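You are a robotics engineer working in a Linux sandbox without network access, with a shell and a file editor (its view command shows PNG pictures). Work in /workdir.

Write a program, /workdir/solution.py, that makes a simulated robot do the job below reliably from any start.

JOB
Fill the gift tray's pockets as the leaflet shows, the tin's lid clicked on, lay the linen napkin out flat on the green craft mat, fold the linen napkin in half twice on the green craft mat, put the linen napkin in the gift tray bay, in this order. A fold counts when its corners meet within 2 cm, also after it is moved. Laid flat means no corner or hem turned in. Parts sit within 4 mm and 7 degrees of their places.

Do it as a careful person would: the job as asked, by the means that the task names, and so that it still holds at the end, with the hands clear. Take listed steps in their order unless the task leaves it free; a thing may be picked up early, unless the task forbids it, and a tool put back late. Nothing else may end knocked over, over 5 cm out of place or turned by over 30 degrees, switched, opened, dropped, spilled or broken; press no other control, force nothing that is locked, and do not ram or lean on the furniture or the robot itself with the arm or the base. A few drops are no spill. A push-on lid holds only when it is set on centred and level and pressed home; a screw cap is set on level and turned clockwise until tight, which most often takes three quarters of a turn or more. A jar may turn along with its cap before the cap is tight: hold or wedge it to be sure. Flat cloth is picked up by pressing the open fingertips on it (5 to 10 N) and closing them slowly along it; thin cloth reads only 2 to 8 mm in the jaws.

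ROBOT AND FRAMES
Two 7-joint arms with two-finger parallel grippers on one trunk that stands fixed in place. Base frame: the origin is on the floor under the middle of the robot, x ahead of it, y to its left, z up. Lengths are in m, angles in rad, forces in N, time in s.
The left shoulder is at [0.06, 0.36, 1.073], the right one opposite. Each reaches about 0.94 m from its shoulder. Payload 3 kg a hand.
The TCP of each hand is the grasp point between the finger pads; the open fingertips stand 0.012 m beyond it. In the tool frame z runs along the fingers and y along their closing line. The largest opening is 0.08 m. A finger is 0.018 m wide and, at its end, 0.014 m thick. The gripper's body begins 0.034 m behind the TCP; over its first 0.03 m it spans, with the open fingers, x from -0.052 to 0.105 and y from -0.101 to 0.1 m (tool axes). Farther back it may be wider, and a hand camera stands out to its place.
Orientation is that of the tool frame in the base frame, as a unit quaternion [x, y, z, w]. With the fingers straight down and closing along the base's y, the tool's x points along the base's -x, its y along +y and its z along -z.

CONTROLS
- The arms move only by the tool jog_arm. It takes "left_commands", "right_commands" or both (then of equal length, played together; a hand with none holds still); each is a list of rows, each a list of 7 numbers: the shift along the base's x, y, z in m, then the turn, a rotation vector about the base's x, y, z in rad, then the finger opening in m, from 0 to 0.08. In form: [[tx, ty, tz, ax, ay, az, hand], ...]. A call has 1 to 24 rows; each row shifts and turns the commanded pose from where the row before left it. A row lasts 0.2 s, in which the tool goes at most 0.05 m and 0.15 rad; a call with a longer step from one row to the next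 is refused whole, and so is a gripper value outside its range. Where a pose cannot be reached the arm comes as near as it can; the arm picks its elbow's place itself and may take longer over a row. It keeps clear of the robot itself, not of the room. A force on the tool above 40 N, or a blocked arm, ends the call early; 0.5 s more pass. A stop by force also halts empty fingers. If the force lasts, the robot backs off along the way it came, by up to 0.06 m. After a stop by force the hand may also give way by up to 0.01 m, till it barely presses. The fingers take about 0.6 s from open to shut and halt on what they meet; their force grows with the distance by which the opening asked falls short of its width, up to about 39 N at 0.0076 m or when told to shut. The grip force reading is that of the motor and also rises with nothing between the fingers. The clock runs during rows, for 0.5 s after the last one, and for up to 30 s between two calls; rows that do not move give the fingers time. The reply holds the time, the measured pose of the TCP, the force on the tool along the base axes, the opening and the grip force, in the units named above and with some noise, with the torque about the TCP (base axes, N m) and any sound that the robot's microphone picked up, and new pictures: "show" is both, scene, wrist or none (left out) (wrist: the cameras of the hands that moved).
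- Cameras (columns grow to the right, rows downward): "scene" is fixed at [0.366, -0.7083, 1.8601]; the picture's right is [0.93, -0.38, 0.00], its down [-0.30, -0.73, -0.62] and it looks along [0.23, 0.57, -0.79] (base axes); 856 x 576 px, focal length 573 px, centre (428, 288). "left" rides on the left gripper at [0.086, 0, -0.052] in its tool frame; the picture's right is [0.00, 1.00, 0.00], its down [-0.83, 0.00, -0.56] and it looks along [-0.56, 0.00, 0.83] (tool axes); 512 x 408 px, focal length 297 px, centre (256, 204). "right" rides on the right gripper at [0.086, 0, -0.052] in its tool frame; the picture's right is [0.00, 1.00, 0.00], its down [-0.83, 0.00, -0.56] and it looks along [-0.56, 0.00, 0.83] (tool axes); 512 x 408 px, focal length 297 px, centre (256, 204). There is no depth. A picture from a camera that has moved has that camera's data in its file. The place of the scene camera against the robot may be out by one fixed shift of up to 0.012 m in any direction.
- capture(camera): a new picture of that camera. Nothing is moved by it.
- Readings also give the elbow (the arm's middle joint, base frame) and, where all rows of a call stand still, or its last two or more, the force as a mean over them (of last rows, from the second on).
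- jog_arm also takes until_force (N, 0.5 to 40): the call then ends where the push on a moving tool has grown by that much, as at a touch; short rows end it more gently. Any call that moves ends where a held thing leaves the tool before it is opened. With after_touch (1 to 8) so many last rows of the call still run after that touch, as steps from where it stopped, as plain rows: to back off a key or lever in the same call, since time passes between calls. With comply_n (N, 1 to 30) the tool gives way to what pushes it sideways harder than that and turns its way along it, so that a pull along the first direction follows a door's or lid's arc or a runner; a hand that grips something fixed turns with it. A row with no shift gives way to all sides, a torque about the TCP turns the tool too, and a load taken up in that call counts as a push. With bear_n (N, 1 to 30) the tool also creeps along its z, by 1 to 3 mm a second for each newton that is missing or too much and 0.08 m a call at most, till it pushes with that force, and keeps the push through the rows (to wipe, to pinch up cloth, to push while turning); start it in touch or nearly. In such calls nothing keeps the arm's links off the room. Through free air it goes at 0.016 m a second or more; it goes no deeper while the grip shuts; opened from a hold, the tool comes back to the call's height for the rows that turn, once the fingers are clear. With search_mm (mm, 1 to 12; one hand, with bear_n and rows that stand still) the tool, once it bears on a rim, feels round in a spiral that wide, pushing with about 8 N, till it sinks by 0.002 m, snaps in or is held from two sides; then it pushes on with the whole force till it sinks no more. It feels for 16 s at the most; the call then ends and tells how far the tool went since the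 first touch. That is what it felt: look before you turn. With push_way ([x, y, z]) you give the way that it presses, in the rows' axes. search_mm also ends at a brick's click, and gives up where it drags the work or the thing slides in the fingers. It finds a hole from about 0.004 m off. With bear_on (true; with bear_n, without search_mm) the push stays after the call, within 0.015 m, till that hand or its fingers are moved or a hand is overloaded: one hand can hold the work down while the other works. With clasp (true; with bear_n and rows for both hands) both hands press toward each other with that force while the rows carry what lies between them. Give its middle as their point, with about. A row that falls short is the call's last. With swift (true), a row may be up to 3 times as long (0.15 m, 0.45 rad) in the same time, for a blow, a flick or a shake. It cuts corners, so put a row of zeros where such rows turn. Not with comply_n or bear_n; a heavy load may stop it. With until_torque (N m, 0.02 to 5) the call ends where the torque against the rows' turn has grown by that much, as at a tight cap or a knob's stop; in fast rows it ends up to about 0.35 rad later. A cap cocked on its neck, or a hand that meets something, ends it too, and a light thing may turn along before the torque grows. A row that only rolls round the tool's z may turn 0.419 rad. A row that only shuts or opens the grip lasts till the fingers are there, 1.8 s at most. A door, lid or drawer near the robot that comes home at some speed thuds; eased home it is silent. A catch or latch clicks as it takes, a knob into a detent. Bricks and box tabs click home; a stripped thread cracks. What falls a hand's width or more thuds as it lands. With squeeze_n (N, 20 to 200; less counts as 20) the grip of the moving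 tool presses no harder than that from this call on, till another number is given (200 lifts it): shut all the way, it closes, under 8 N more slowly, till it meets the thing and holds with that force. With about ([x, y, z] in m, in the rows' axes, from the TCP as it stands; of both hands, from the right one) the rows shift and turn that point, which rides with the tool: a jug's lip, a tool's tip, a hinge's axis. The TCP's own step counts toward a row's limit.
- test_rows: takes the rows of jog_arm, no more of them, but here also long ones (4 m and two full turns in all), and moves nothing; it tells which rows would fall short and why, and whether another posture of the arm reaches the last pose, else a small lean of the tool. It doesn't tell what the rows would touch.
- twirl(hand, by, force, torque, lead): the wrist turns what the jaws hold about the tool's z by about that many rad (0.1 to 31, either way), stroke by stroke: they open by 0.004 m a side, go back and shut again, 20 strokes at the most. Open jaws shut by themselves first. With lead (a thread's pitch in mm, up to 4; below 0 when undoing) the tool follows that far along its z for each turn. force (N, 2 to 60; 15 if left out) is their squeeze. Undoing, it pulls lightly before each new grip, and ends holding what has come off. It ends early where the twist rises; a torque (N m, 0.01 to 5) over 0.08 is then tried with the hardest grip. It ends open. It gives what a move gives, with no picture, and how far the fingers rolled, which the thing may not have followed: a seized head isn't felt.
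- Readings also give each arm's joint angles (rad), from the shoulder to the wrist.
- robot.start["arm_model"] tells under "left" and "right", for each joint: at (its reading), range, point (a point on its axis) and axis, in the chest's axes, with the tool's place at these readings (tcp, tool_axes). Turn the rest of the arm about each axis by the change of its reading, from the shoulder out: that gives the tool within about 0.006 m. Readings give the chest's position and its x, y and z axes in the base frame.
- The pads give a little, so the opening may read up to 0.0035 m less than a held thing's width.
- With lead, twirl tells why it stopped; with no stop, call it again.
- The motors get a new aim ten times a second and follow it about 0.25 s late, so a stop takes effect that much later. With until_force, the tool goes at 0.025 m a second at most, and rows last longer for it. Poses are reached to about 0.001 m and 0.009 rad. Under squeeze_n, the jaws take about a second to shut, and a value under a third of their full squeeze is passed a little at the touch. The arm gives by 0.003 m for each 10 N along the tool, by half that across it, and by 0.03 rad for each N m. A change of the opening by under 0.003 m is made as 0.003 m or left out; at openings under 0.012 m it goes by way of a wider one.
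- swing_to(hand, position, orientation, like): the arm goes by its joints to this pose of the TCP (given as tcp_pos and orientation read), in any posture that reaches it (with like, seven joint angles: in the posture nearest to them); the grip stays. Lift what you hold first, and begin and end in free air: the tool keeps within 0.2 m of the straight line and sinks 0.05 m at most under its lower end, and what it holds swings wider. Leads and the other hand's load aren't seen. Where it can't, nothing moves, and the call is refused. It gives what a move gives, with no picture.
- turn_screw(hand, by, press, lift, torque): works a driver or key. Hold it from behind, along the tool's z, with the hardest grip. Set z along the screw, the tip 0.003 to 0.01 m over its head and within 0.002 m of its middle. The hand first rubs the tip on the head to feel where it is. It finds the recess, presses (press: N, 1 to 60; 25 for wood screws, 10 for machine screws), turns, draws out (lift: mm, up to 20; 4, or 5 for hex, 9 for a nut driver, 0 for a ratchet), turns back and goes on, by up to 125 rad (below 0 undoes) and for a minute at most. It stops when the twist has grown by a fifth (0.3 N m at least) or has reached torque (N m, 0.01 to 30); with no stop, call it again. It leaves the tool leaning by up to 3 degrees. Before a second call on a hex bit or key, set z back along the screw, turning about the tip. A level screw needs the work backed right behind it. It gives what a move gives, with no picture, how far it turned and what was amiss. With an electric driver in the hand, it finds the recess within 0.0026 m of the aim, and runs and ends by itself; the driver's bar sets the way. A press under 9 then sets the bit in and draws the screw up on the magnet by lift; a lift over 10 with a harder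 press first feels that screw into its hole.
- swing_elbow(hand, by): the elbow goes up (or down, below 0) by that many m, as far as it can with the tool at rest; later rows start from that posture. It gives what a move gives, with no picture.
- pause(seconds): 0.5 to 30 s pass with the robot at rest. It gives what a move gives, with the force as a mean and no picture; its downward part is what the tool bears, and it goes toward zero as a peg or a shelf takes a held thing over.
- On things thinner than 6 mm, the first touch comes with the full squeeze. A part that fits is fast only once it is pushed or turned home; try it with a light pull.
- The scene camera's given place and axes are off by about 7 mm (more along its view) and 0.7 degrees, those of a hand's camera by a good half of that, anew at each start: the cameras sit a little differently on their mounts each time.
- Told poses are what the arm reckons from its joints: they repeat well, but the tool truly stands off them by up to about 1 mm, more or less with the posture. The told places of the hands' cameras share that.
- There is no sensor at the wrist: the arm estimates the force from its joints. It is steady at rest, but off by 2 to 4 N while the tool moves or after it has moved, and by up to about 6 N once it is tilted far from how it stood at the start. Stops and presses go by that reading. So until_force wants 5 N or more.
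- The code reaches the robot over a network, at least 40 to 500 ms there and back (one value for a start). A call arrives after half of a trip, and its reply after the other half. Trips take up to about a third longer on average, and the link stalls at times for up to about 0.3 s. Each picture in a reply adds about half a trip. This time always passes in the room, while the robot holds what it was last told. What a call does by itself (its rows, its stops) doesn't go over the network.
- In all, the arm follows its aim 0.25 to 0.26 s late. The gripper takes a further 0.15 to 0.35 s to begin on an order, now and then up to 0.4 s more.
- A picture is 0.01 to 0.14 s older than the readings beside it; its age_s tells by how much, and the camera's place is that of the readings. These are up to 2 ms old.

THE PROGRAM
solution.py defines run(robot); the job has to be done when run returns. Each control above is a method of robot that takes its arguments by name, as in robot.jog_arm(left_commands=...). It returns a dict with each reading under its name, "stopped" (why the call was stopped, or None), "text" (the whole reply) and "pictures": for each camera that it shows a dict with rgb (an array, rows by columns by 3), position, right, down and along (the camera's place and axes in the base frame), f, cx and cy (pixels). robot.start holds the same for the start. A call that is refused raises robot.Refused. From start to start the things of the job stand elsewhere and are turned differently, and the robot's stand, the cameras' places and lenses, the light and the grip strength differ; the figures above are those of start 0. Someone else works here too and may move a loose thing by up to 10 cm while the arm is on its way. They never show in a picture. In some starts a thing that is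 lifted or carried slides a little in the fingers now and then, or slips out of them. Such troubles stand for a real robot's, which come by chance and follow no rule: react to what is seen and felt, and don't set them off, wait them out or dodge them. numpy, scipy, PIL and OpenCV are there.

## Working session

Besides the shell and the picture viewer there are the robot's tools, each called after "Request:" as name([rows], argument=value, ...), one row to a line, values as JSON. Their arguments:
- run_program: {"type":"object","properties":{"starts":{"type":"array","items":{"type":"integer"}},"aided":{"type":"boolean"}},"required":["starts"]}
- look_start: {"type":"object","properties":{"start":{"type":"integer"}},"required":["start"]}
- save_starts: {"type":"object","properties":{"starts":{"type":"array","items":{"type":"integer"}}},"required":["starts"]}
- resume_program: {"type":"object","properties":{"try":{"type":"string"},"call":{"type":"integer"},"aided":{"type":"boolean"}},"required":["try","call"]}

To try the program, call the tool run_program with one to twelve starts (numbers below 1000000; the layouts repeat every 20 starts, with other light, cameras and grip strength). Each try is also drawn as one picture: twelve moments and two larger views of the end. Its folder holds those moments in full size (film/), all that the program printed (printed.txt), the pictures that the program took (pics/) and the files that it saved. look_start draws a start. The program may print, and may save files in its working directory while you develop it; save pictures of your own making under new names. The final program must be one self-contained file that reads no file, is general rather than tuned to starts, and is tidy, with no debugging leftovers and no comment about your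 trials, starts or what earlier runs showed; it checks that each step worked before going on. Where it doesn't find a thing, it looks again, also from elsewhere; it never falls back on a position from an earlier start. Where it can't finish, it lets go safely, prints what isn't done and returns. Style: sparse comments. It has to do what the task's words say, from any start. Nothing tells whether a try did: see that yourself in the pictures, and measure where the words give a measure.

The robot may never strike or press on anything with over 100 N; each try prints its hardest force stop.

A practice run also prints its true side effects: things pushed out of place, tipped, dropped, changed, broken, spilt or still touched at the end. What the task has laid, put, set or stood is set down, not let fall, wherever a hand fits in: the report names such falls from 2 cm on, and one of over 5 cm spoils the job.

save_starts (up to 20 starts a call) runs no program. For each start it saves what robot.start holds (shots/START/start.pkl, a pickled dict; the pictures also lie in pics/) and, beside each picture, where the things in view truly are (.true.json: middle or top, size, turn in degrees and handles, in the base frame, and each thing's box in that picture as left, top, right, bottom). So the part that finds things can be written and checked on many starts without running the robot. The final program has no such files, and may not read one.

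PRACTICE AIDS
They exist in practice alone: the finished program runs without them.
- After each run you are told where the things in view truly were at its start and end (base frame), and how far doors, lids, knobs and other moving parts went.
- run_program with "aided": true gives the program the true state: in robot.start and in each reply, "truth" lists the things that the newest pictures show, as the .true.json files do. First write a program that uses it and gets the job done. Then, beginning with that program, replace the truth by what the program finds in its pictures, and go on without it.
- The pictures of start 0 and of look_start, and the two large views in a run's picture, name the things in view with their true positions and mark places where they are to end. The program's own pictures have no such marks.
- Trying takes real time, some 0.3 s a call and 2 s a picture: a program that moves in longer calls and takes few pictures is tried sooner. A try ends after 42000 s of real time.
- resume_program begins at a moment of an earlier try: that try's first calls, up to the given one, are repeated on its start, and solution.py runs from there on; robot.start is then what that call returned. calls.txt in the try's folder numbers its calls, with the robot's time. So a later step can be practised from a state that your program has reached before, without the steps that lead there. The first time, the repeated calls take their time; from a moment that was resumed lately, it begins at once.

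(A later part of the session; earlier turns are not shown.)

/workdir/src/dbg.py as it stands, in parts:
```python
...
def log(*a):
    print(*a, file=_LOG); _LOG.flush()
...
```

View /workdir/v/a.png

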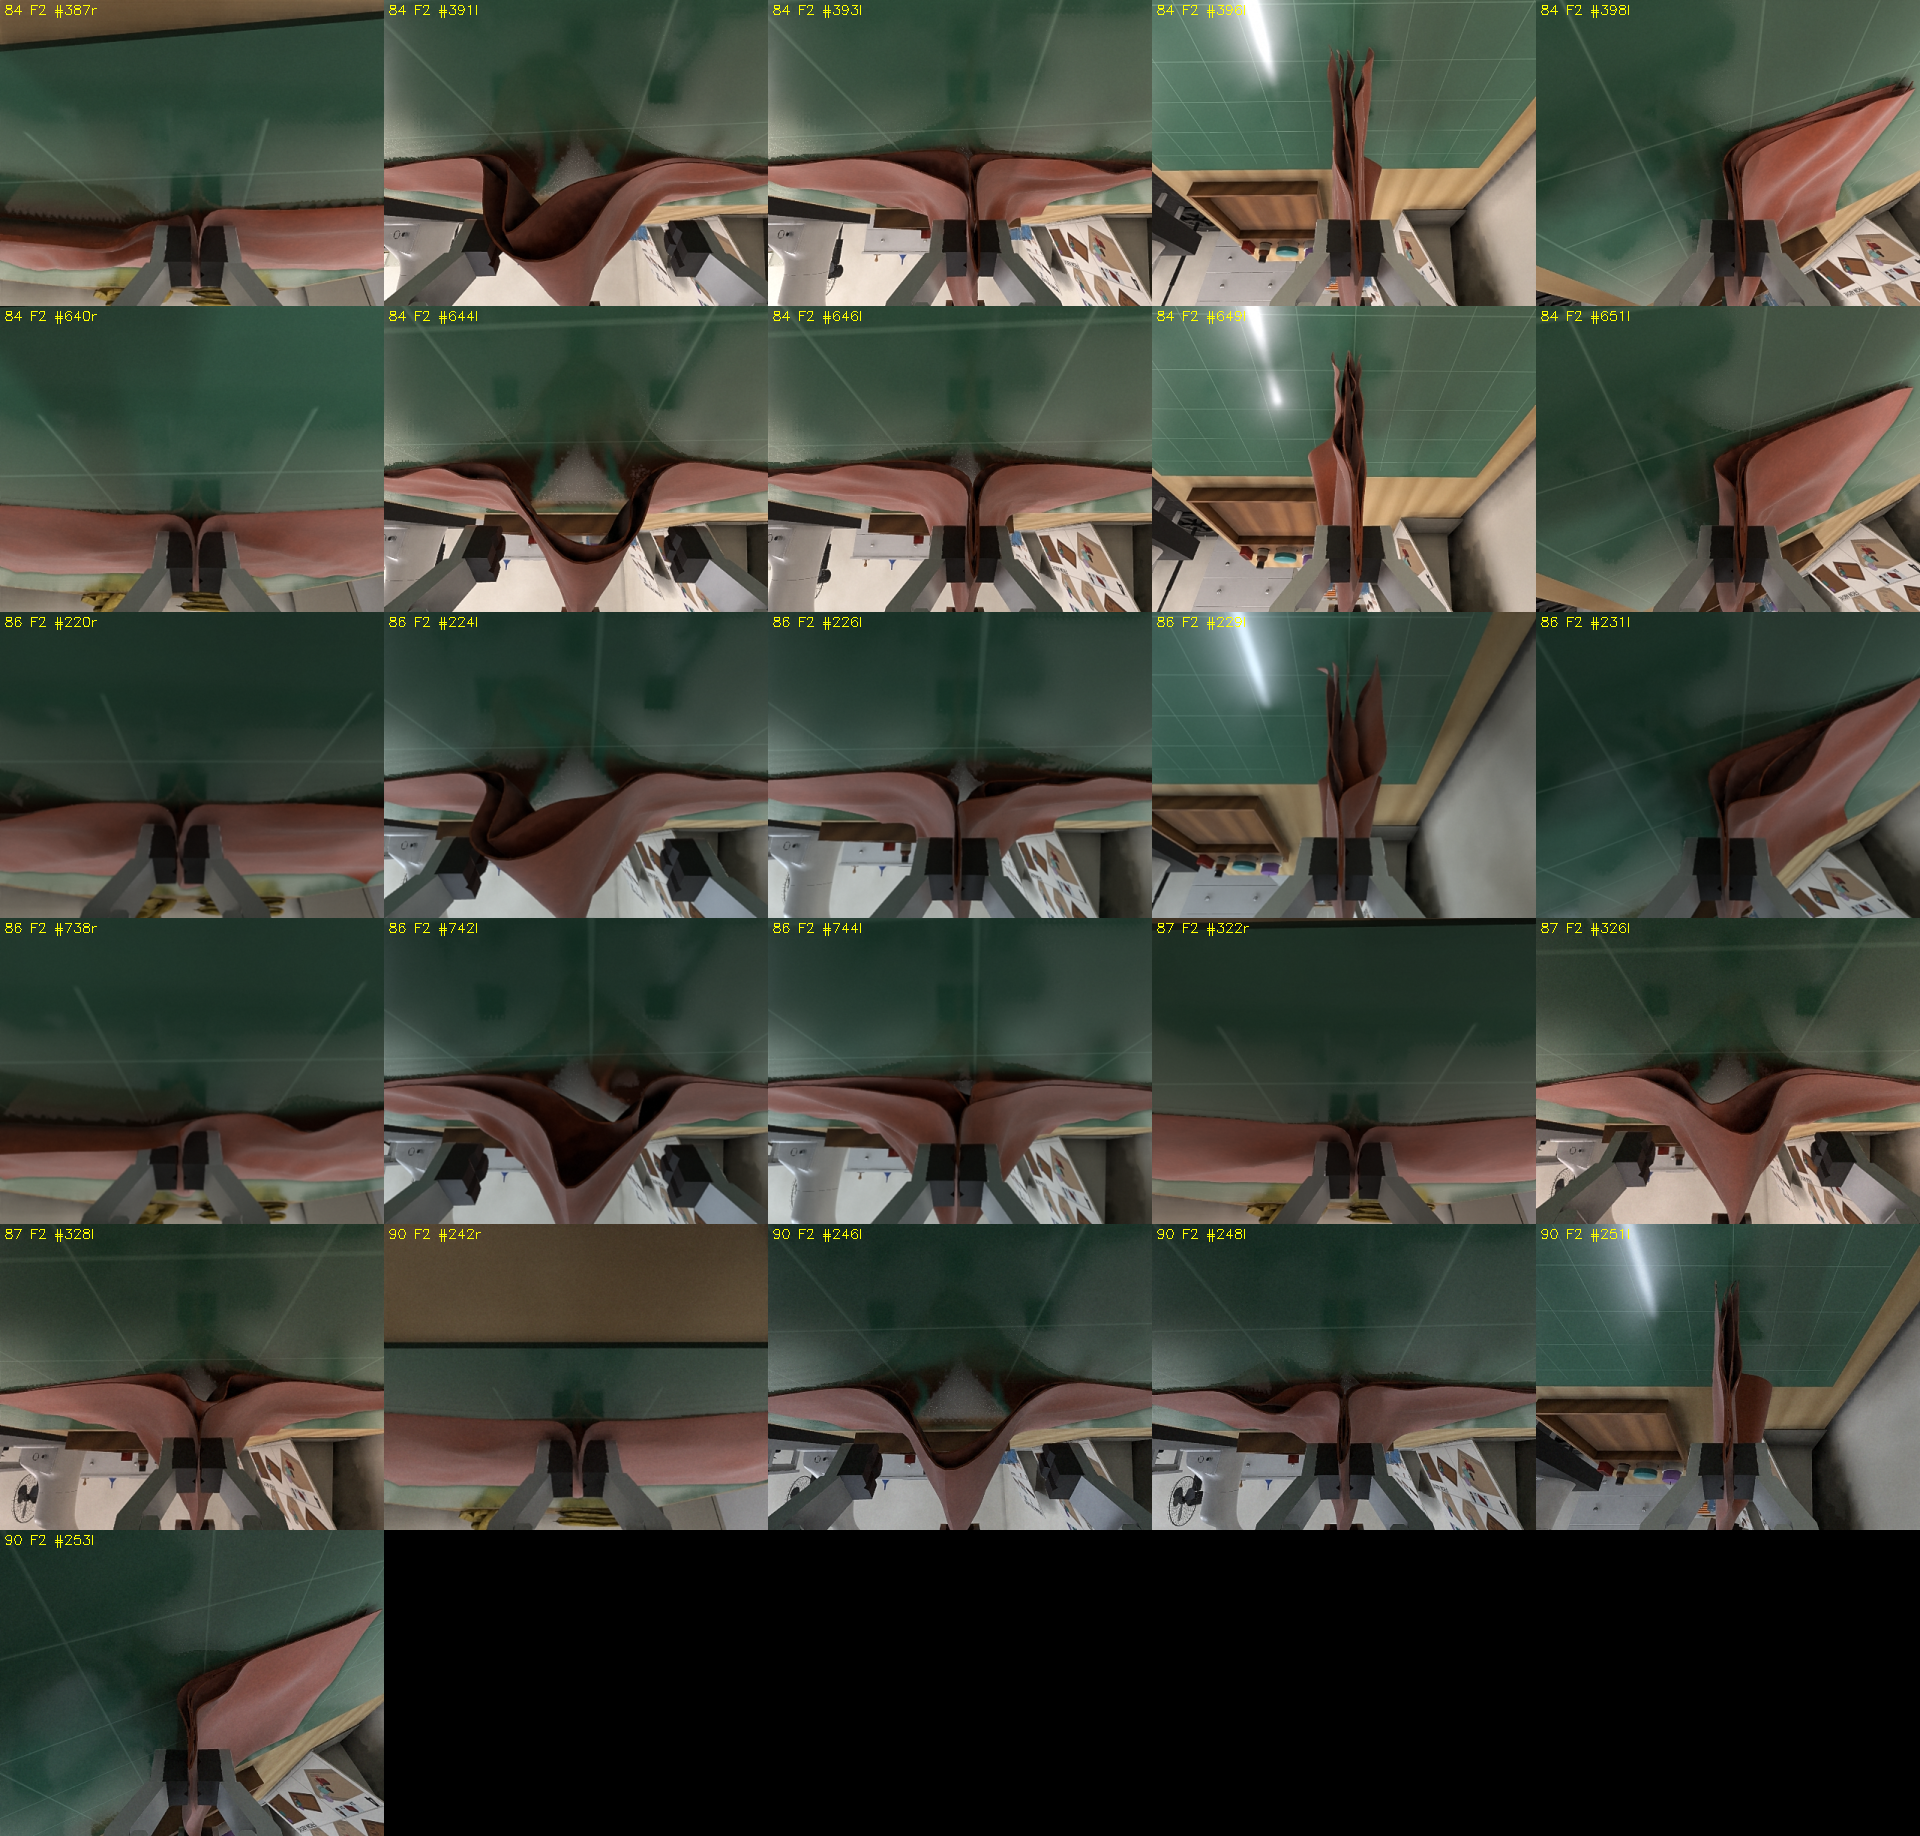

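```bash
cd /workdir; grep -n "in2" src/x2*.py src/xf2.py src/x1[5-9].py | cut -c1-260 | head -20; cat > an32.py <<'E'
import sys,re,glob,numpy as np
for r in sorted(sum([glob.glob('runs/'+x) for x in sys.argv[1].split(',')],[])):
    try: L=open(r+'/log.txt').read().splitlines()
    except: continue
    tag='';row=None
    for i,l in enumerate(L):
        if l.startswith('## '):
            tag=l[3:]
            if tag=='F2':
                if row: print(*row)
                row=[r[5:].replace('_start','/'),'o1',g1,sh]
        if l.startswith('GAPS o1 '): g1=l.split()[2]
        if l.startswith('SHAPE o1b'): sh=re.search(r'\[.*?\]',l)[0].replace(' ','')+' top '+l.split()[-1]
        if tag=='F2' and l.startswith('ARCH'): row.append('lean '+l.split()[3][:4])
        if tag=='F2' and 'squeeze_n' in l:
            m=re.search(r'([LR]) \[(.*?)\] F\[(.*?)\] g(\S+) (\S+)N',l); row.append('%s z%.1f F%s g%d %sN'%(m[1],(eval(m[2])[2]-0.742)*1000,eval(m[3])[2],float(m[4])*1e4,m[5]))
        if l.startswith('GAPS o2 ') and row: row.append('o2 '+l.split()[2])
    if row: print(*row)
E
python3 an32.py '04[5-9]_*,05*'
```

```text
Traceback (most recent call last):
  File "/workdir/an32.py", line 11, in <module>
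    row=[r[5:].replace('_start','/'),'o1',g1,sh]
                                          ^^
NameError: name 'g1' is not defined
```

```bash
cd /workdir; sed -i "s/tag='';row=None/tag='';row=None;g1=sh='?'/" an32.py; python3 an32.py '04[0-9]_*,05*'; grep -n "in2\|INSET" src/x*.py src/cloth_v[5-9].py | cut -c1-200 | head -20
```

```text
041/28 o1 ? [170,336,169,333] top 13 R z16.0 F7.9 g39 5.8N L z16.2 F11.7 g25 7.2N o2 108
044/28 o1 ? [170,336,169,333] top 13 R z16.1 F6.9 g39 5.1N L z16.3 F8.0 g31 5.5N o2 37
045/28 o1 ? [170,336,169,333] top 13 R z16.1 F7.1 g39 8.8N
046/28 o1 ? [170,336,169,333] top 13 R z16.1 F5.3 g36 12.5N L z31.9 F-0.6 g31 37.0N o2 58
047/28 o1 ? [170,336,169,333] top 13 R z16.0 F7.2 g42 6.8N L z42.0 F0.4 g31 36.7N o2 21
048/28 o1 ? [170,336,169,333] top 13 R z15.9 F7.5 g36 7.6N L z42.2 F1.1 g31 36.9N o2 21
049/28 o1 ? [170,336,169,333] top 13 R z16.2 F6.6 g42 6.4N L z42.5 F0.1 g31 36.6N o2 13
050/28 o1 ? [170,336,169,333] top 13 R z16.1 F9.7 g45 5.5N L z44.1 F2.0 g31 37.0N o2 17
051/40 o1 4 [167,335,168,337] top 5 lean 22.0 R z16.1 F6.5 g40 5.5N L z42.2 F1.4 g36 9.2N o2 14
051/44 o1 6 [167,335,168,334] top 8 lean 22.0 R z17.3 F8.5 g42 8.2N L z42.1 F0.8 g36 14.4N o2 16
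051/45 o1 8 [167,335,169,339] top 4 lean 22.0 R z15.8 F6.8 g41 5.7N L z43.4 F-3.3 g38 8.1N o2 12
051/49 o1 6 [168,334,170,337] top 15 lean 22.0 R z16.0 F9.5 g34 6.0N L z41.4 F-1.9 g31 11.0N o2 19
051/50 o1 9 [169,333,166,336] top 7 lean 22.0 R z16.3 F9.6 g28 29.1N L z42.2 F1.1 g32 29.0N o2 20
051/51 o1 7 [167,336,169,335] top 15 lean 22.0 R z16.2 F5.6 g39 8.9N L z41.5 F0.5 g33 37.9N o2 15
051/54 o1 7 [168,333,169,342] top 12 lean 22.0 R z16.2 F7.1 g46 3.3N L z41.9 F-1.4 g37 8.6N o2 17
053/60 o1 3 [168,333,169,335] top 12 lean 22.0 R z16.1 F9.0 g41 5.6N L z42.9 F-2.2 g46 6.8N o2 12
053/61 o1 6 [169,333,166,333] top 14 lean 22.0 R z16.4 F10.9 g40 4.5N L z42.9 F0.2 g35 6.7N o2 13
053/64 o1 10 [167,333,169,336] top 14 lean 22.0 R z16.2 F7.4 g40 5.5N L z41.4 F2.1 g37 9.3N o2 13
053/65 o1 8 [166,338,172,337] top 15 lean 22.0 R z15.9 F9.0 g41 6.8N L z42.5 F1.2 g41 9.1N o2 15
053/69 o1 8 [169,336,169,337] top 14 lean 22.0 R z16.2 F7.3 g49 2.3N L z42.6 F-0.4 g34 5.0N o2 17
053/71 o1 7 [168,336,169,333] top 11 lean 22.0 R z15.6 F8.2 g30 20.3N L z42.7 F-2.9 g39 4.7N o2 17
053/73 o1 9 [169,335,168,335] top 13 lean 22.0 R z15.5 F4.7 g38 12.0N L z42.7 F-0.8 g38 15.8N o2 13
053/74 o1 6 [167,334,170,338] top 11 lean 22.0 R z16.0 F6.4 g41 6.2N L z42.6 F-1.7 g33 9.5N o2 19
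054/80 o1 17 [169,337,169,333] top 14 lean 22.0 R z16.0 F6.7 g45 5.2N L z42.3 F1.3 g38 13.3N o2 37
054/83 o1 8 [167,337,167,330] top 13 lean 22.0 R z16.5 F9.3 g40 5.2N L z41.8 F-0.5 g35 6.0N o2 13
054/84 o1 6 [168,329,168,336] top 15 lean 22.0 R z15.8 F9.6 g34 13.7N L z42.7 F1.0 g31 12.8N o2 27
054/84 o1 6 [166,333,171,335] top 9 lean 22.0 R z15.9 F6.9 g25 42.1N L z42.1 F1.5 g34 26.7N o2 23
054/86 o1 12 [167,336,169,334] top 15 lean 22.0 R z16.0 F6.3 g28 27.0N L z42.0 F-0.5 g28 11.6N o2 20
054/86 o1 6 [166,334,169,334] top 10 lean 22.0 R z16.1 F6.3 g27 3.1N L z42.3 F-0.4 g21 27.1N
054/87 o1 9 [166,332,167,341] top 5 lean 22.0 R z16.1 F9.6 g39 3.3N L z42.7 F1.8 g23 21.3N
054/90 o1 7 [167,337,167,333] top 6 lean 22.0 R z16.1 F7.8 g42 5.4N L z41.6 F-0.3 g42 6.5N o2 12
054/93 o1 10 [168,336,168,338] top 7 lean 22.0 R z16.0 F8.5 g40 6.7N L z42.2 F-0.2 g36 8.8N o2 17
054/94 o1 10 [168,336,171,334] top 12 lean 22.0 R z16.1 F9.8 g38 2.7N L z41.2 F1.4 g35 5.3N o2 15
054/94 o1 29 [167,336,169,337] top 8 lean 22.0 R z15.8 F9.1 g43 6.2N L z42.2 F0.3 g38 9.4N o2 17
054/95 o1 6 [168,335,170,334] top 14 lean 22.0 R z16.3 F4.7 g46 8.2N L z42.7 F1.0 g38 7.4N o2 13
054/96 o1 6 [168,337,170,338] top 13 lean 22.0 R z17.0 F10.2 g41 6.0N L z41.5 F0.2 g30 36.9N o2 14
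src/x10.py:33:        hold = nap.take_end(r, l, into, np.arcsin((0.258 - width + 2 * INSET) / 0.38))
src/xlib3.py:2:V = dict(depth=0.016, depthB=0.017, open=0.075, open2=0.03, swaps=3, rounds=3, b1=0.06, b2=0.06, in1=0.016, in2=0.016, inner=0.035, diag=0.47, t='corner', lift=0.795, over=0.0, wall=210
src/xlib4.py:2:V = dict(depth=0.016, depthB=0.017, open=0.075, open2=0.03, swaps=3, b1=0.051, b2=0.08, lenient={}, in1=0.016, in2=0.016, inner=0.035, lift=0.795, wall=4600, again=3600,
src/cloth_v6.py:473:        half = line @ (quad[2:].mean(0) - middle) - V["in2"]
src/cloth_v7.py:483:        half = line @ (quad[2:].mean(0) - middle) - V["in2"]
src/cloth_v8.py:536:        half = line @ (shape.quad[2:].mean(0) - middle) - V["in2"]
src/cloth_v9.py:547:        half = line @ (shape.quad[2:].mean(0) - middle) - V["in2"]
```

```bash
cd /workdir; cat z4.py; cat an27.py | head -50; python3 an27.py '054*' | cut -c1-200
```

```text
import sys
from tools import *
# for each run and each lay: last B sight, the close-ups of the take, the lay pictures and the first survey
F=[];L=[]
for it in sys.argv[1].split(','):
    r,k=(it.split(':')+['0'])[:2]; r=sorted(glob.glob('runs/'+r))[-1]; P=pics(r)
    idx=[i for i,p in enumerate(P) if p['tag']=='lay' and P[i-1]['tag']!='lay'][int(k)]
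    for j in (-5,-2,-1,0,1,3):
        p=P[idx+j]; F.append(p['file']); L.append(f"{r.split('start')[-1]} {p['tag']} #{p['call']}{p['cam'][0]}")
mont(F,'v/a.png',6,float(sys.argv[2]),L)
import sys,re,glob,numpy as np
rows=[]
for r in sorted(sum([glob.glob('runs/'+x) for x in sys.argv[1].split(',')],[])):
    try: L=open(r+'/log.txt').read().splitlines()
    except: continue
    tag=''; cur=None
    for l in L:
        if l.startswith('## '):
            tag=l[3:]
            if tag=='B': cur=dict(run=r[5:].replace('_start','/'),b=[],corn=0,pull='',A=A,hang=hang)
        if l.startswith('TAKE left'): A=l.split()[3]+'/'+l.split()[4]
        if l.startswith('TIP right'): hang=re.search(r'\[(.*?)\]',l)[1].replace(' ','')
        if cur is None: continue
        if l.startswith('CORNER'):
            cur['corn']+=1; v=re.findall(r'\[(.*?)\]',l); B,D=[np.array(eval('['+x+']')) for x in v[:2]]; cur['BD']=(int(np.linalg.norm((B-D)[:2])),int(np.linalg.norm(B[:2])),int(-B[2]),int(-D[2])); cur['err']=int(np.linalg.norm(eval('['+v[2]+']'))) if len(v)>2 else None
        if l.startswith('TAKE right') and tag=='B': cur['b'].append('%d@%s'%(float(l.split()[3])*1e4+.01,l.split()[4]))
        if l.startswith('WOUND'): cur['w']=(int(float(l.split()[1])),int(float(l.split()[2])))
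        if l.startswith('untwist'): cur['u']=int(float(l.split()[1]))
        if l.startswith('PULLS'): cur['pull']=[round(float(x)) for x in re.search(r'\[(.*?)\]',l)[1].split()]
        if l.startswith('SHAPE o ') and 'w' in cur:
            m=re.search(r'open ([\d.]+)',l); cur['open']=float(m[1]) if m else float(re.search(r'area ([\d.]+)',l)[1]); rows.append(cur); cur=None
for c in sorted(rows,key=lambda c:c['open']): print(c['run'],c['open'],'A',c['A'],c['b'],'BD',c.get('BD'),'err',c.get('err'),'w',c['w'],c.get('u'),c['pull'])
054/82 0.25 A 0.0016/27 ['16@16'] BD (64, 81, 266, 305) err 3 w (-1, 195) 85 [2, 3, 3, 4, 7]
054/86 0.37 A 0.0016/16 ['20@23', '18@22'] BD (85, 72, 275, 330) err 13 w (1, -72) 85 [3, 2, 3, 4, 5, 7]
054/89 0.47 A 0.0018/18 ['21@17', '18@14'] BD (83, 48, 266, 315) err 1 w (1, -72) 85 [1, 1, 2, 3, 4]
054/84 0.68 A 0.0016/20 ['23@17', '16@19'] BD (58, 38, 266, 316) err 8 w (-1, 265) 85 [5, 6, 8]
054/86 0.87 A 0.0018/20 ['18@14'] BD (62, 32, 267, 305) err 1 w (-1, 239) 85 [1, 1, 1, 2, 2, 4]
054/84 0.88 A 0.0016/17 ['20@14', '16@11'] BD (112, 39, 294, 314) err 5 w (-1, 156) 85 [0, 0, 0, 0, 0, 3]
054/82 0.9 A 0.0019/18 ['16@13'] BD (84, 25, 293, 309) err 3 w (-1, 185) 85 [0, 1, 1, 1, 1, 4]
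054/82 0.93 A 0.0019/19 ['16@25'] BD (57, 38, 287, 302) err 35 w (1, 91) -197 [1, 4]
054/87 0.94 A 0.002/17 ['20@15'] BD (26, 27, 301, 318) err 2 w (1, 214) -177 [0, 1, 2, 3]
054/89 0.94 A 0.0018/17 ['21@15', '18@12'] BD (84, 44, 292, 301) err 1 w (-1, 260) 85 [0, 0, 0, 0, 0, 0, 2]
054/89 0.94 A 0.0018/22 ['18@13'] BD (92, 55, 261, 318) err 5 w (1, 197) -187 [0, 1, 4]
054/83 0.95 A 0.0018/11 ['18@14'] BD (119, 95, 296, 334) err 2 w (-1, 36) 85 [1, 2, 1, 1, 2, 2, 4]
054/89 0.95 A 0.0018/15 ['18@45'] BD (109, 73, 265, 316) err 36 w (1, 252) -187 [1, 0, 1, 2, 4]
054/82 0.96 A 0.0016/21 ['16@16'] BD (52, 55, 268, 320) err 5 w (1, 155) -197 [1, 2, 4]
054/86 0.96 A 0.0018/20 ['18@18'] BD (63, 36, 276, 320) err 1 w (-1, 154) 85 [1, 1, 2, 4, 5]
054/84 0.97 A 0.0016/21 ['20@18', '18@9'] BD (86, 82, 291, 306) err 1 w (-1, 35) 85 [0, 0, -1, -1, -1, 0, 0]
054/84 0.97 A 0.002/16 ['0@15', '16@19'] BD (81, 46, 259, 299) err 1 w (1, 254) -197 [2, 3, 5]
054/86 0.97 A 0.0018/18 ['18@14'] BD (38, 57, 283, 294) err 36 w (1, 191) -188 [1, 2, 2, 5]
054/87 0.97 A 0.002/15 ['20@17'] BD (112, 75, 291, 299) err 4 w (1, -25) 85 [1, 1, 0, 0, 1, 2, 5]
054/90 0.97 A 0.0017/27 ['17@23'] BD (80, 59, 275, 312) err 2 w (1, -43) 85 [3, 2, 3, 6]
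054/95 0.97 A 0.0018/17 ['20@21', '17@15'] BD (51, 46, 284, 323) err 2 w (-1, 149) 85 [2, 3, 2, 3, 2, 4, 6]
054/80 0.98 A 0.0019/19 ['19@14'] BD (80, 74, 289, 305) err 2 w (1, -10) 85 [0, 1, 0, 0, 0, 1, 3]
054/93 0.98 A 0.0019/17 ['19@24'] BD (103, 68, 289, 301) err 1 w (1, -70) 85 [-1, -1, -1, 0, 0, 0, 1]
054/94 0.98 A 0.0016/19 ['19@18'] BD (69, 63, 296, 316) err 6 w (-1, 83) 85 [0, 1, 1, 2, 2, 2, 2]
054/94 0.98 A 0.0019/21 ['19@20'] BD (69, 40, 263, 316) err 9 w (-1, 226) 85 [1, 0, 1, 1, 2, 6]
054/94 0.98 A 0.0019/24 ['0@16', '22@26', '16@9'] BD (28, 73, 266, 307) err 8 w (-1, 72) 85 [0, 1, 1, 2, 4]
054/96 0.98 A 0.0019/16 ['19@13'] BD (40, 46, 284, 316) err 2 w (1, 81) -180 [3, 0, 2, 5]
054/89 0.99 A 0.0018/17 ['18@23'] BD (79, 46, 266, 314) err 7 w (-1, 239) 85 [1, 1, 1, 1, 2, 2, 5]
```

```bash
cd /workdir; for s in 82 84 86 89; do echo $s $(grep -c "^## lay" runs/054_start$s/log.txt); done; python3 z4.py '054_start82:4,054_start86:2,054_start89:3,054_start84:3,054_start86:1,054_start84:0' 0.6
```

```text
82 5
84 4
86 4
89 5Traceback (most recent call last):
  File "/workdir/z4.py", line 7, in <module>
    idx=[i for i,p in enumerate(P) if p['tag']=='lay' and P[i-1]['tag']!='lay'][int(k)]
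        ~~~~~~~~~~~~~~~~~~~~~~~~~~~~~~~~~~~~~~~~~~~~~~~~~~~~~~~~~~~~~~~~~~~~~~~^^^^^^^^
IndexError: list index out of range
```

View /workdir/v/a.png

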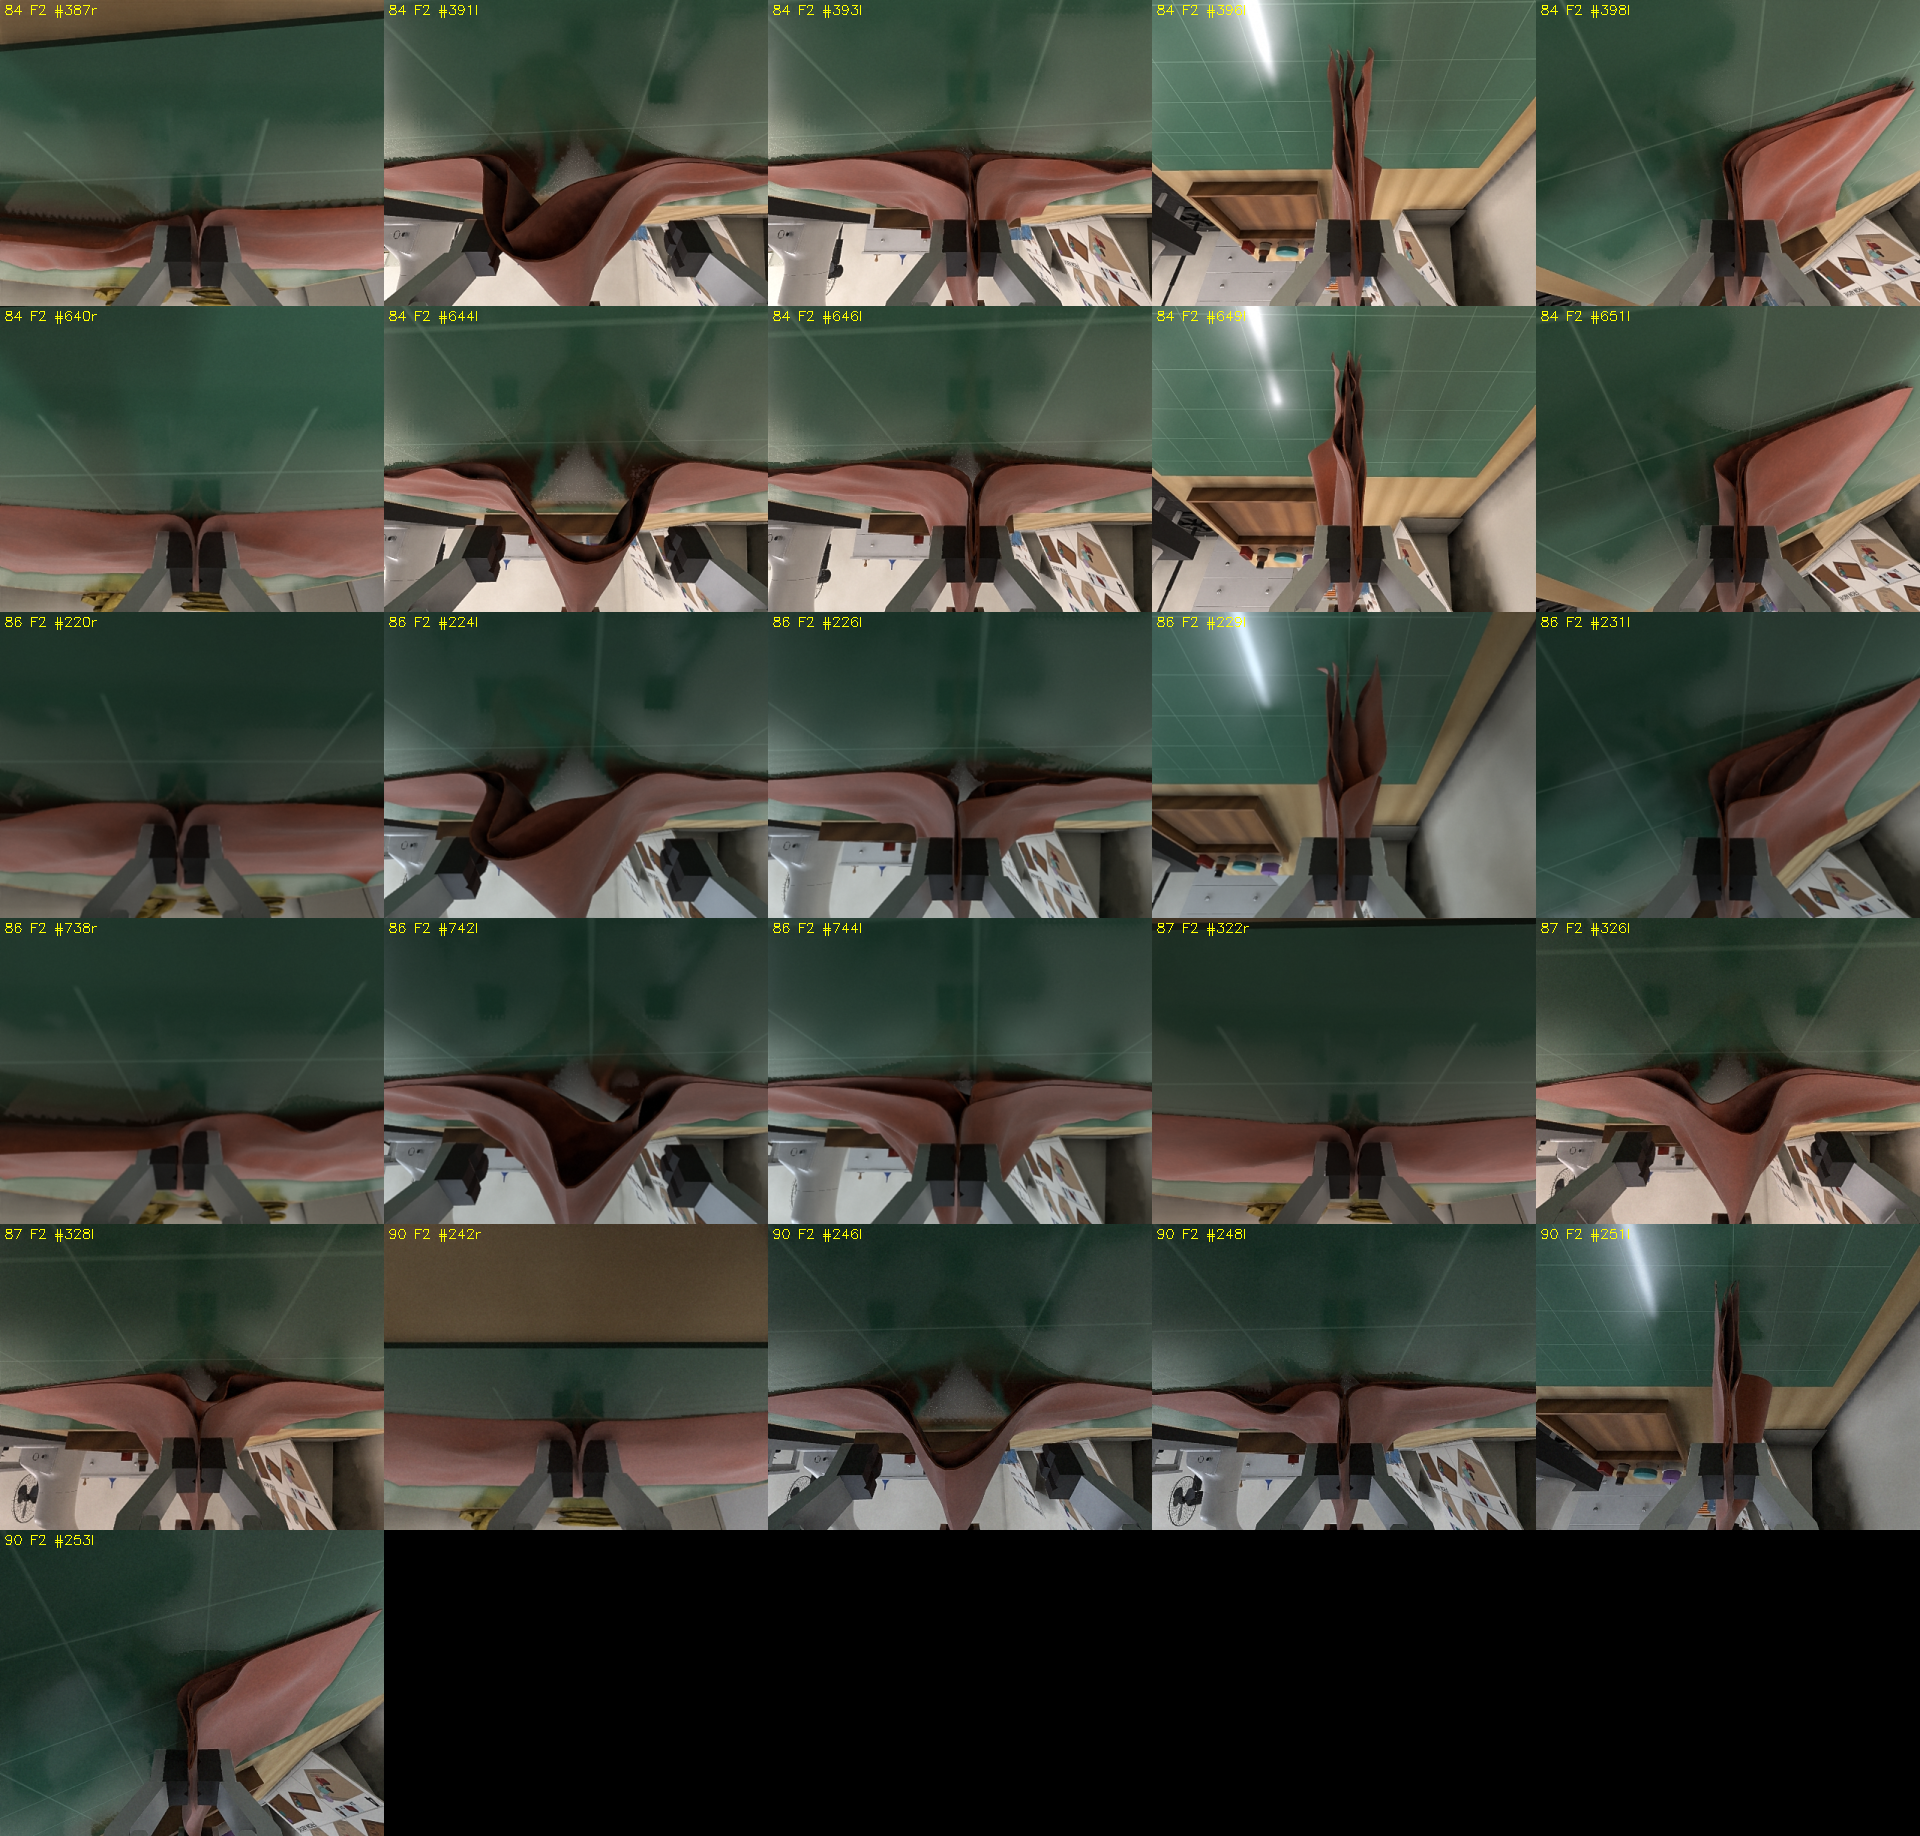

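```bash
cd /workdir; python3 z4.py '054_start82:3,054_start86:2,054_start89:3,054_start84:3,054_start86:1' 0.55 && echo ok
```

```text
ok
```

View /workdir/v/a.png

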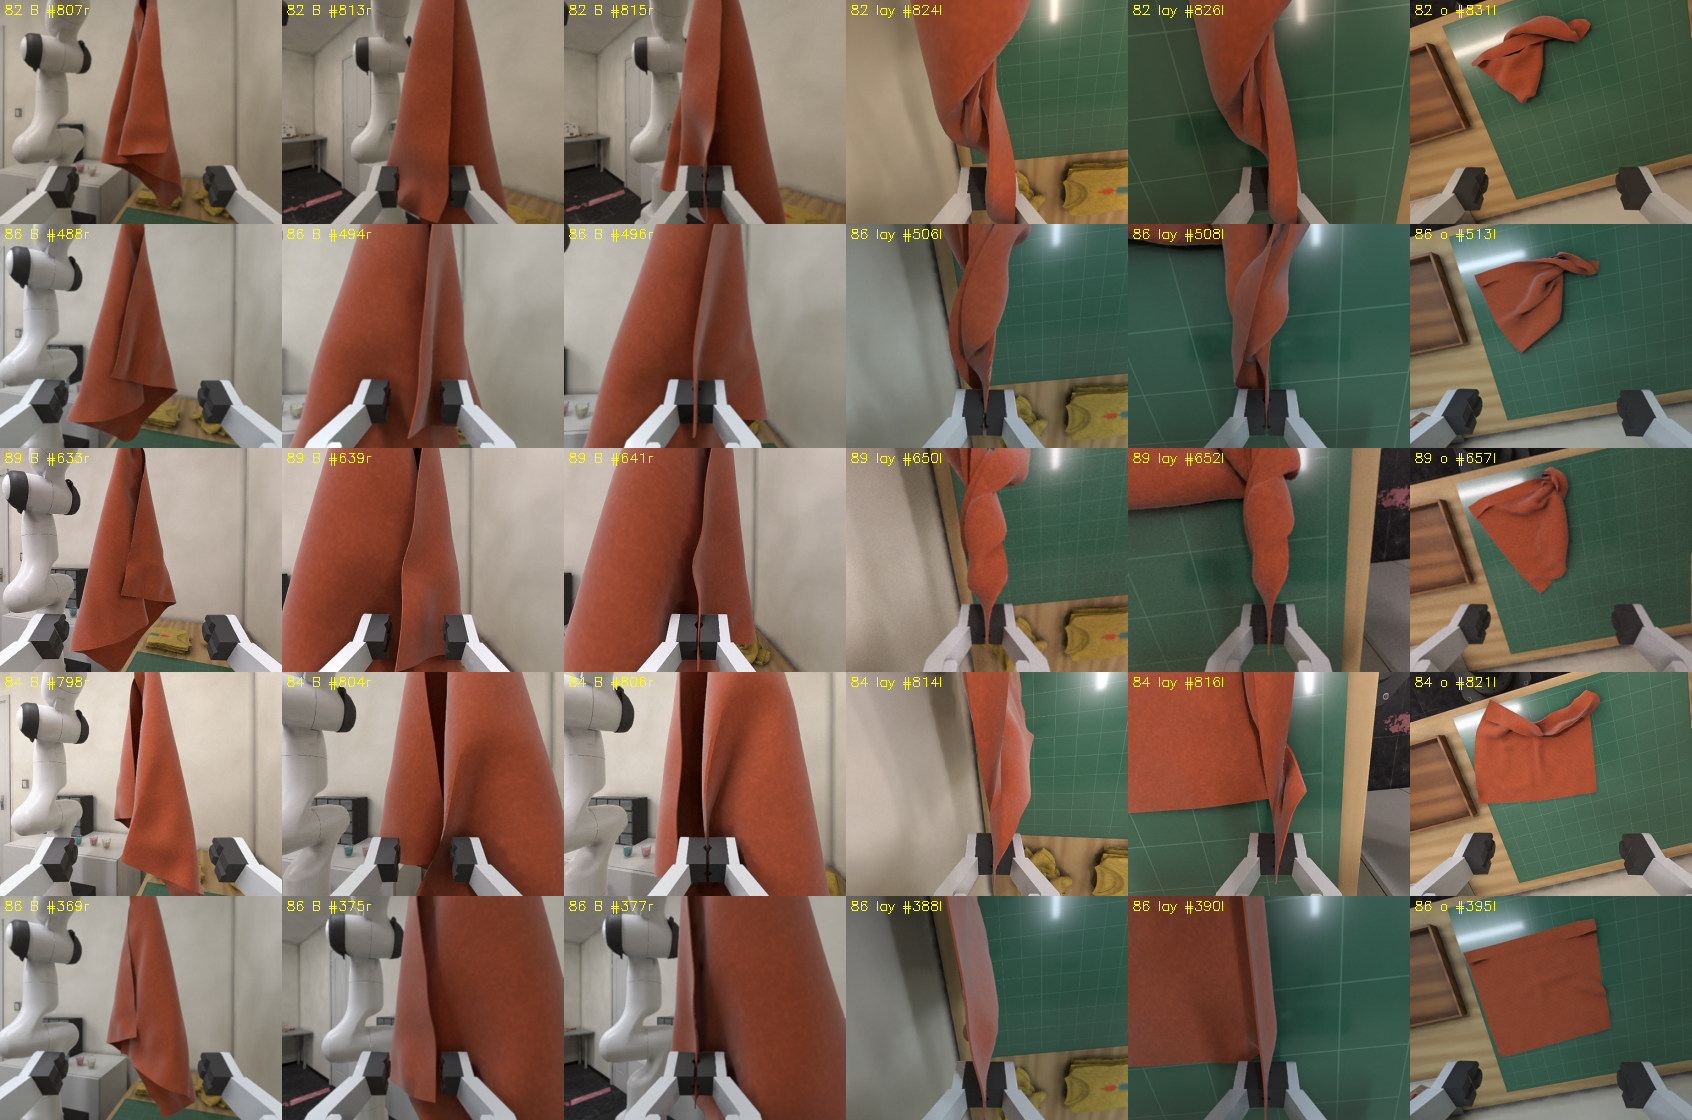

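```bash
cd /workdir; python3 an27.py '03*,04*,05*' | python3 -c "
import sys,re
R=[]
for l in sys.stdin:
    m=re.search(r' w \((-?\d), (-?\d+)\) (\S+)',l); b=re.findall(r\"'(\d+)@\",l)
    R.append((int(m[2]),m[1],m[3],l.split()[0],l.split()[1],b[-1] if b else '',re.search(r'BD \((.*?)\)',l)[1].replace(' ','')))
print(len(R))
print('; '.join('%d s%s u%s =%s b%s'%(r[0],r[1],r[2],r[4],r[5])+(' *'+r[3] if float(r[4])<.8 else '') for r in sorted(R)))
"
```

```text
0
Traceback (most recent call last):
  File "/workdir/an27.py", line 10, in <module>
    if tag=='B': cur=dict(run=r[5:].replace('_start','/'),b=[],corn=0,pull='',A=A,hang=hang)
                                                                                ^
NameError: name 'A' is not defined
```

```bash
cd /workdir; cat src/see_air.py | sed -n 60,112p; sed -n 1,75p src/core.py
```

```text
        for hem in hems:
            top = int(np.argmin(ndimage.gaussian_filter1d(hem[:, 1], 2, mode="nearest")))
            runs = [hem, hem[::-1]]
            if min(hem[0, 1], hem[-1, 1]) > hem[top, 1] + 4 and 9 < top < len(hem) - 10:
                runs = [hem[top:], hem[top::-1]]
            for run in runs:
                near = run[norm(run - run[0], axis=1) < 26]
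                way = unit([1, np.polyfit(*near[len(near) // 6:].T, 1)[0]]) * np.sign(run[-1, 0] - run[0, 0]) if len(near) > 6 else -UP[1:]
                if way[1] > -0.2:
                    tip = run[0] - way
                    found.append((self.world(tip), way @ self.axes, inside[int(run[0, 1]), int(run[0, 0])]))
        return sorted(found, key=lambda f: -f[0][2] - min(f[2], 0.008))


def crossing(screens, points):
    """The point nearest to the rays through points on the screens, and the worst miss."""
    rays = [(s.view.pos, np.eye(3) - np.outer(*[unit(p - s.view.pos)] * 2)) for s, p in zip(screens, points)]
    point = np.linalg.solve(sum(m for _, m in rays), sum(m @ eye for eye, m in rays))
    return point, max(norm(m @ (point - eye)) for eye, m in rays)


def hanging_tip(screens):
    """The lowest tip of the cloth and the bearing along which it lies, or None."""
    found = [(s, *low) for s in screens if (low := s.lowest())]
    if len(found) < 2:
        return None
    tip, _ = crossing([f[0] for f in found], [f[1] for f in found])
    tip[2] = min(s.view.pos[2] + (p - s.view.pos)[2] * norm((tip - s.view.pos)[:2]) / norm((p - s.view.pos)[:2]) for s, p, _ in found)
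    ways, widths = np.array([(bearing(tip - s.view.pos), width) for s, _, width in found]).T
    log("widths", widths * 1000)  #DBG
    planes = np.radians(np.arange(0, 180, 5))
    shown = np.hypot(np.abs(np.sin(ways - planes[:, None])), 0.2)
    size = np.clip(shown @ widths / np.sum(shown ** 2, 1), 0.042, 0.062)
    return tip, planes[np.argmin(norm(shown * size[:, None] - widths, axis=1))]


def outer_corner(screens):
    """The corner of the outermost flap, the way its lower hem runs and the side on which that lies, or None."""
    best, found = -np.inf, None
    for picks in itertools.product(*[s.flaps()[:3] + [None] for s in screens]):
        used = [(s, *pick) for s, pick in zip(screens, picks) if pick]
        sides = {np.sign(hem @ s.axes[0]) for s, _, hem, _ in used}
        if len(used) < 2 or len(sides) > 1 or max(u[3] for u in used) < 0.004:
            continue
        tip, miss = crossing([u[0] for u in used], [u[1] for u in used])
        score = tip[2] + 0.012 * len(used) - 3 * miss
        if miss < 0.001 * len(used) and norm((tip - screens[0].top)[:2]) < 0.13 and score > best:
            normals = np.array([unit(np.cross(p - s.view.pos, hem)) for s, p, hem, _ in used])
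            hems = np.array([at(heading(a) * np.cos(d), -np.sin(d)) for a in np.radians(np.arange(0, 360, 4)) for d in np.radians(np.arange(-8, 41, 2))])
            hems = hems[np.all([hems @ s.axes[0] * (hem @ s.axes[0]) > 0 for s, _, hem, _ in used], 0)]
            best, found = score, (tip, hems[np.argmin(norm(hems @ normals.T, axis=1))], sides.pop())
            log("corner", len(used), round(miss * 1000, 1), tip, np.degrees(bearing(found[1])).round(), found[2], [u[3] for u in used])  #DBG
    return found
"""Packs the gift tray, then lays out, folds and stows the napkin."""
import contextlib
import itertools

import cv2
import numpy as np
from scipy import ndimage
from scipy.optimize import least_squares
from scipy.spatial.transform import Rotation as Rot

HANDS = ("left", "right")
BENCH = 0.74
TIPS = 0.012
OPEN = 0.08
SQUARE = np.pi / 2
DOWN = Rot.from_quat([0, 1, 0, 0])
UP = np.array([0.0, 0.0, 1.0])
CAMERA_AT = np.array([0.086, 0.0, -0.052])
SHOULDER = {"left": np.array([0.06, 0.36, 1.073]), "right": np.array([0.06, -0.36, 1.073])}
norm = np.linalg.norm


class Trouble(Exception):
    """A step did not work."""


SETBACKS = Trouble, ValueError, cv2.error


# ---------------------------------------------------------------- geometry

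def unit(v):
    v = np.asarray(v, float)
    return v / max(norm(v), 1e-12)


def heading(angle):
    return np.array([np.cos(angle), np.sin(angle)])


def bearing(v):
    return float(np.arctan2(v[1], v[0]))


def across(v):
    return np.array([-v[1], v[0]])


def wrap(angle, period=2 * np.pi):
    return (angle + period / 2) % period - period / 2


def at(xy, z):
    return np.array([xy[0], xy[1], z], float)


def upright(yaw=0.0, lean=0.0):
    """Fingers down, the camera behind the heading yaw, fingertips swung ahead by lean."""
    return Rot.from_euler("z", yaw) * Rot.from_euler("y", -lean) * DOWN


def radial(hand, xy):
    return bearing(np.asarray(xy)[:2] - SHOULDER[hand][:2])


def stretch(hand, pos, rot):
    """Distance from the shoulder to the wrist."""
    z = rot.apply(UP)
    v = np.asarray(pos) - 0.207 * z - SHOULDER[hand]
    axial = v @ z
    return float(np.hypot(axial, norm(v - axial * z) - 0.088))


def wrist_room(hand, xy, yaw):
    """Angle left to the nearer stop of the last joint; yaw is not wrapped."""
```

```bash
cd /workdir; sed -i "s/tag=''; cur=None/tag=''; cur=None; A=hang=''/" an27.py; python3 an27.py '03[3-9]*,04*,05*' | python3 -c "
import sys,re
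R=[]
for l in sys.stdin:
    m=re.search(r' w \((-?\d), (-?\d+)\) (\S+)',l); b=re.findall(r\"'(\d+)@\",l)
    R.append((int(m[2]),m[1],m[3],l.split()[0],l.split()[1],b[-1] if b else ''))
print(len(R))
print('; '.join('%d%s u%s =%s b%s'%(r[0],'+-'[r[1]=='-1'],r[2],r[4][1:],r[5])+(' *'+r[3] if float(r[4])<.8 else '') for r in sorted(R)))
"
```

```text
0
Traceback (most recent call last):
  File "/workdir/an27.py", line 15, in <module>
    cur['corn']+=1; v=re.findall(r'\[(.*?)\]',l); B,D=[np.array(eval('['+x+']')) for x in v[:2]]; cur['BD']=(int(np.linalg.norm((B-D)[:2])),int(np.linalg.norm(B[:2])),int(-B[2]),int(-D[2])); cur['err']=int(np.linalg.norm(eval('['+v[2]+']'))) if len(v)>2 else None
                                                                ~~~~^^^^^^^^^^^
  File "<string>", line 1
    [ -78.   21. -291.]
      ^^^^^^^^^^^^^^^^
SyntaxError: invalid syntax. Perhaps you forgot a comma?
```

```bash
cd /workdir; for g in 034 035 036 037 038 039 040 042 043 051 053 054; do python3 an27.py "$g*" 2>/dev/null; done | python3 -c "
import sys,re
R=[]
for l in sys.stdin:
    m=re.search(r' w \((-?\d), (-?\d+)\) (\S+)',l); b=re.findall(r\"'(\d+)@\",l)
    R.append((int(m[2]),m[1],m[3],l.split()[0],l.split()[1],b[-1] if b else ''))
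print(len(R))
print('; '.join('%d%s u%s =%s b%s'%(r[0],'+-'[r[1]=='-1'],r[2],r[4][1:],r[5])+(' *'+r[3] if float(r[4])<.8 else '') for r in sorted(R)))
"
```

```text
110
-89+ u85 =.44 b18 *038/6; -88- u-198 =.73 b16 *038/4; -81- u-188 =.49 b23 *038/6; -80+ u85 =.33 b16 *038/13; -80+ u85 =.46 b18 *038/6; -73- u-178 =.99 b18; -72+ u85 =.37 b18 *054/86; -72+ u85 =.47 b18 *054/89; -70+ u85 =.97 b21; -70+ u85 =.98 b19; -65+ u85 =.97 b17; -61- u-188 =.99 b18; -60- u-190 =.97 b16; -59- u-164 =.92 b17; -54- u-190 =.46 b20 *039/28; -46- u-190 =.99 b17; -43+ u85 =.97 b17; -42- u-177 =.96 b18; -34- u-182 =.93 b16; -25+ u85 =.97 b20; -22- u-188 =.98 b18; -18- u-178 =.49 b19 *051/54; -10+ u85 =.98 b19; 15- u85 =.98 b17; 17- u85 =.42 b22 *051/48; 18+ u-197 =.97 b18; 20+ u-187 =.88 b20; 22+ u-188 =.95 b18; 31- u85 =.96 b17; 35- u85 =.97 b18; 36- u85 =.95 b18; 36+ u-187 =.81 b20; 53- u85 =.99 b16; 56- u85 =.98 b17; 57- u85 =.86 b19; 63- u85 =.98 b18; 72- u85 =.98 b16; 78+ u-177 =.94 b19; 81+ u-180 =.98 b19; 83- u85 =.98 b19; 85- u85 =.88 b17; 91- u85 =.44 b22 *038/3; 91+ u-155 =.72 b17 *039/33; 91+ u-197 =.93 b16; 101- u85 =.97 b17; 107- u85 =.97 b18; 114- u85 =.92 b16; 115- u85 =.97 b16; 129- u85 =.55 b18 *038/9; 129+ u-155 =.98 b20; 134+ u-164 =.98 b18; 137- u85 =.37 b20 *038/0; 140- u85 =.98 b18; 142+ u-180 =.97 b22; 144- u85 =.0 b20; 146- u85 =.98 b17; 146+ u-164 =.95 b18; 149- u85 =.97 b17; 154- u85 =.96 b18; 155+ u-197 =.96 b16; 156- u85 =.88 b16; 164+ u-198 =.98 b16; 165+ u-198 =.97 b18; 166- u85 =.95 b18; 170- u85 =.97 b15; 172- u85 =.99 b16; 174- u85 =.98 b16; 175+ u-161 =.96 b18; 178+ u-164 =.9 b18; 185- u85 =.9 b16; 186- u85 =.49 b19 *038/5; 191+ u-188 =.97 b18; 195- u85 =.53 b23 *038/10; 195- u85 =.25 b16 *054/82; 196+ u-155 =.93 b16; 197+ u-187 =.94 b18; 199- u85 =.97 b18;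 204- u85 =.5 b22 *039/23; 210- u85 =.83 b19; 214- u85 =.97 b18; 214+ u-177 =.94 b20; 218- u85 =.98 b20; 222- u85 =.51 b19 *053/68; 226- u85 =.98 b19; 231- u85 =.54 b18 *051/50; 231- u85 =.3 b20 *051/53; 236- u85 =.97 b16; 236+ u-164 =.92 b19; 239- u85 =.87 b18; 239- u85 =.99 b18; 240- u85 =.98 b16; 242+ u-178 =.98 b18; 247- u85 =.35 b23 *038/8; 250- u85 =.49 b27 *038/10; 252+ u-187 =.95 b18; 254- u85 =.35 b23 *053/70; 254+ u-197 =.97 b16; 257- u85 =.49 b22 *051/43; 259- u85 =.88 b18; 260- u85 =.28 b23 *038/0; 260- u85 =.94 b18; 261- u85 =.55 b17 *039/33; 261+ u-177 =.96 b16; 262- u85 =.61 b19 *038/10; 265- u85 =.68 b16 *054/84; 268+ u-197 =.92 b16; 269+ u-198 =.41 b24 *038/4; 275+ u-161 =.94 b17; 276+ u-180 =.98 b18; 280- u85 =.99 b18
```

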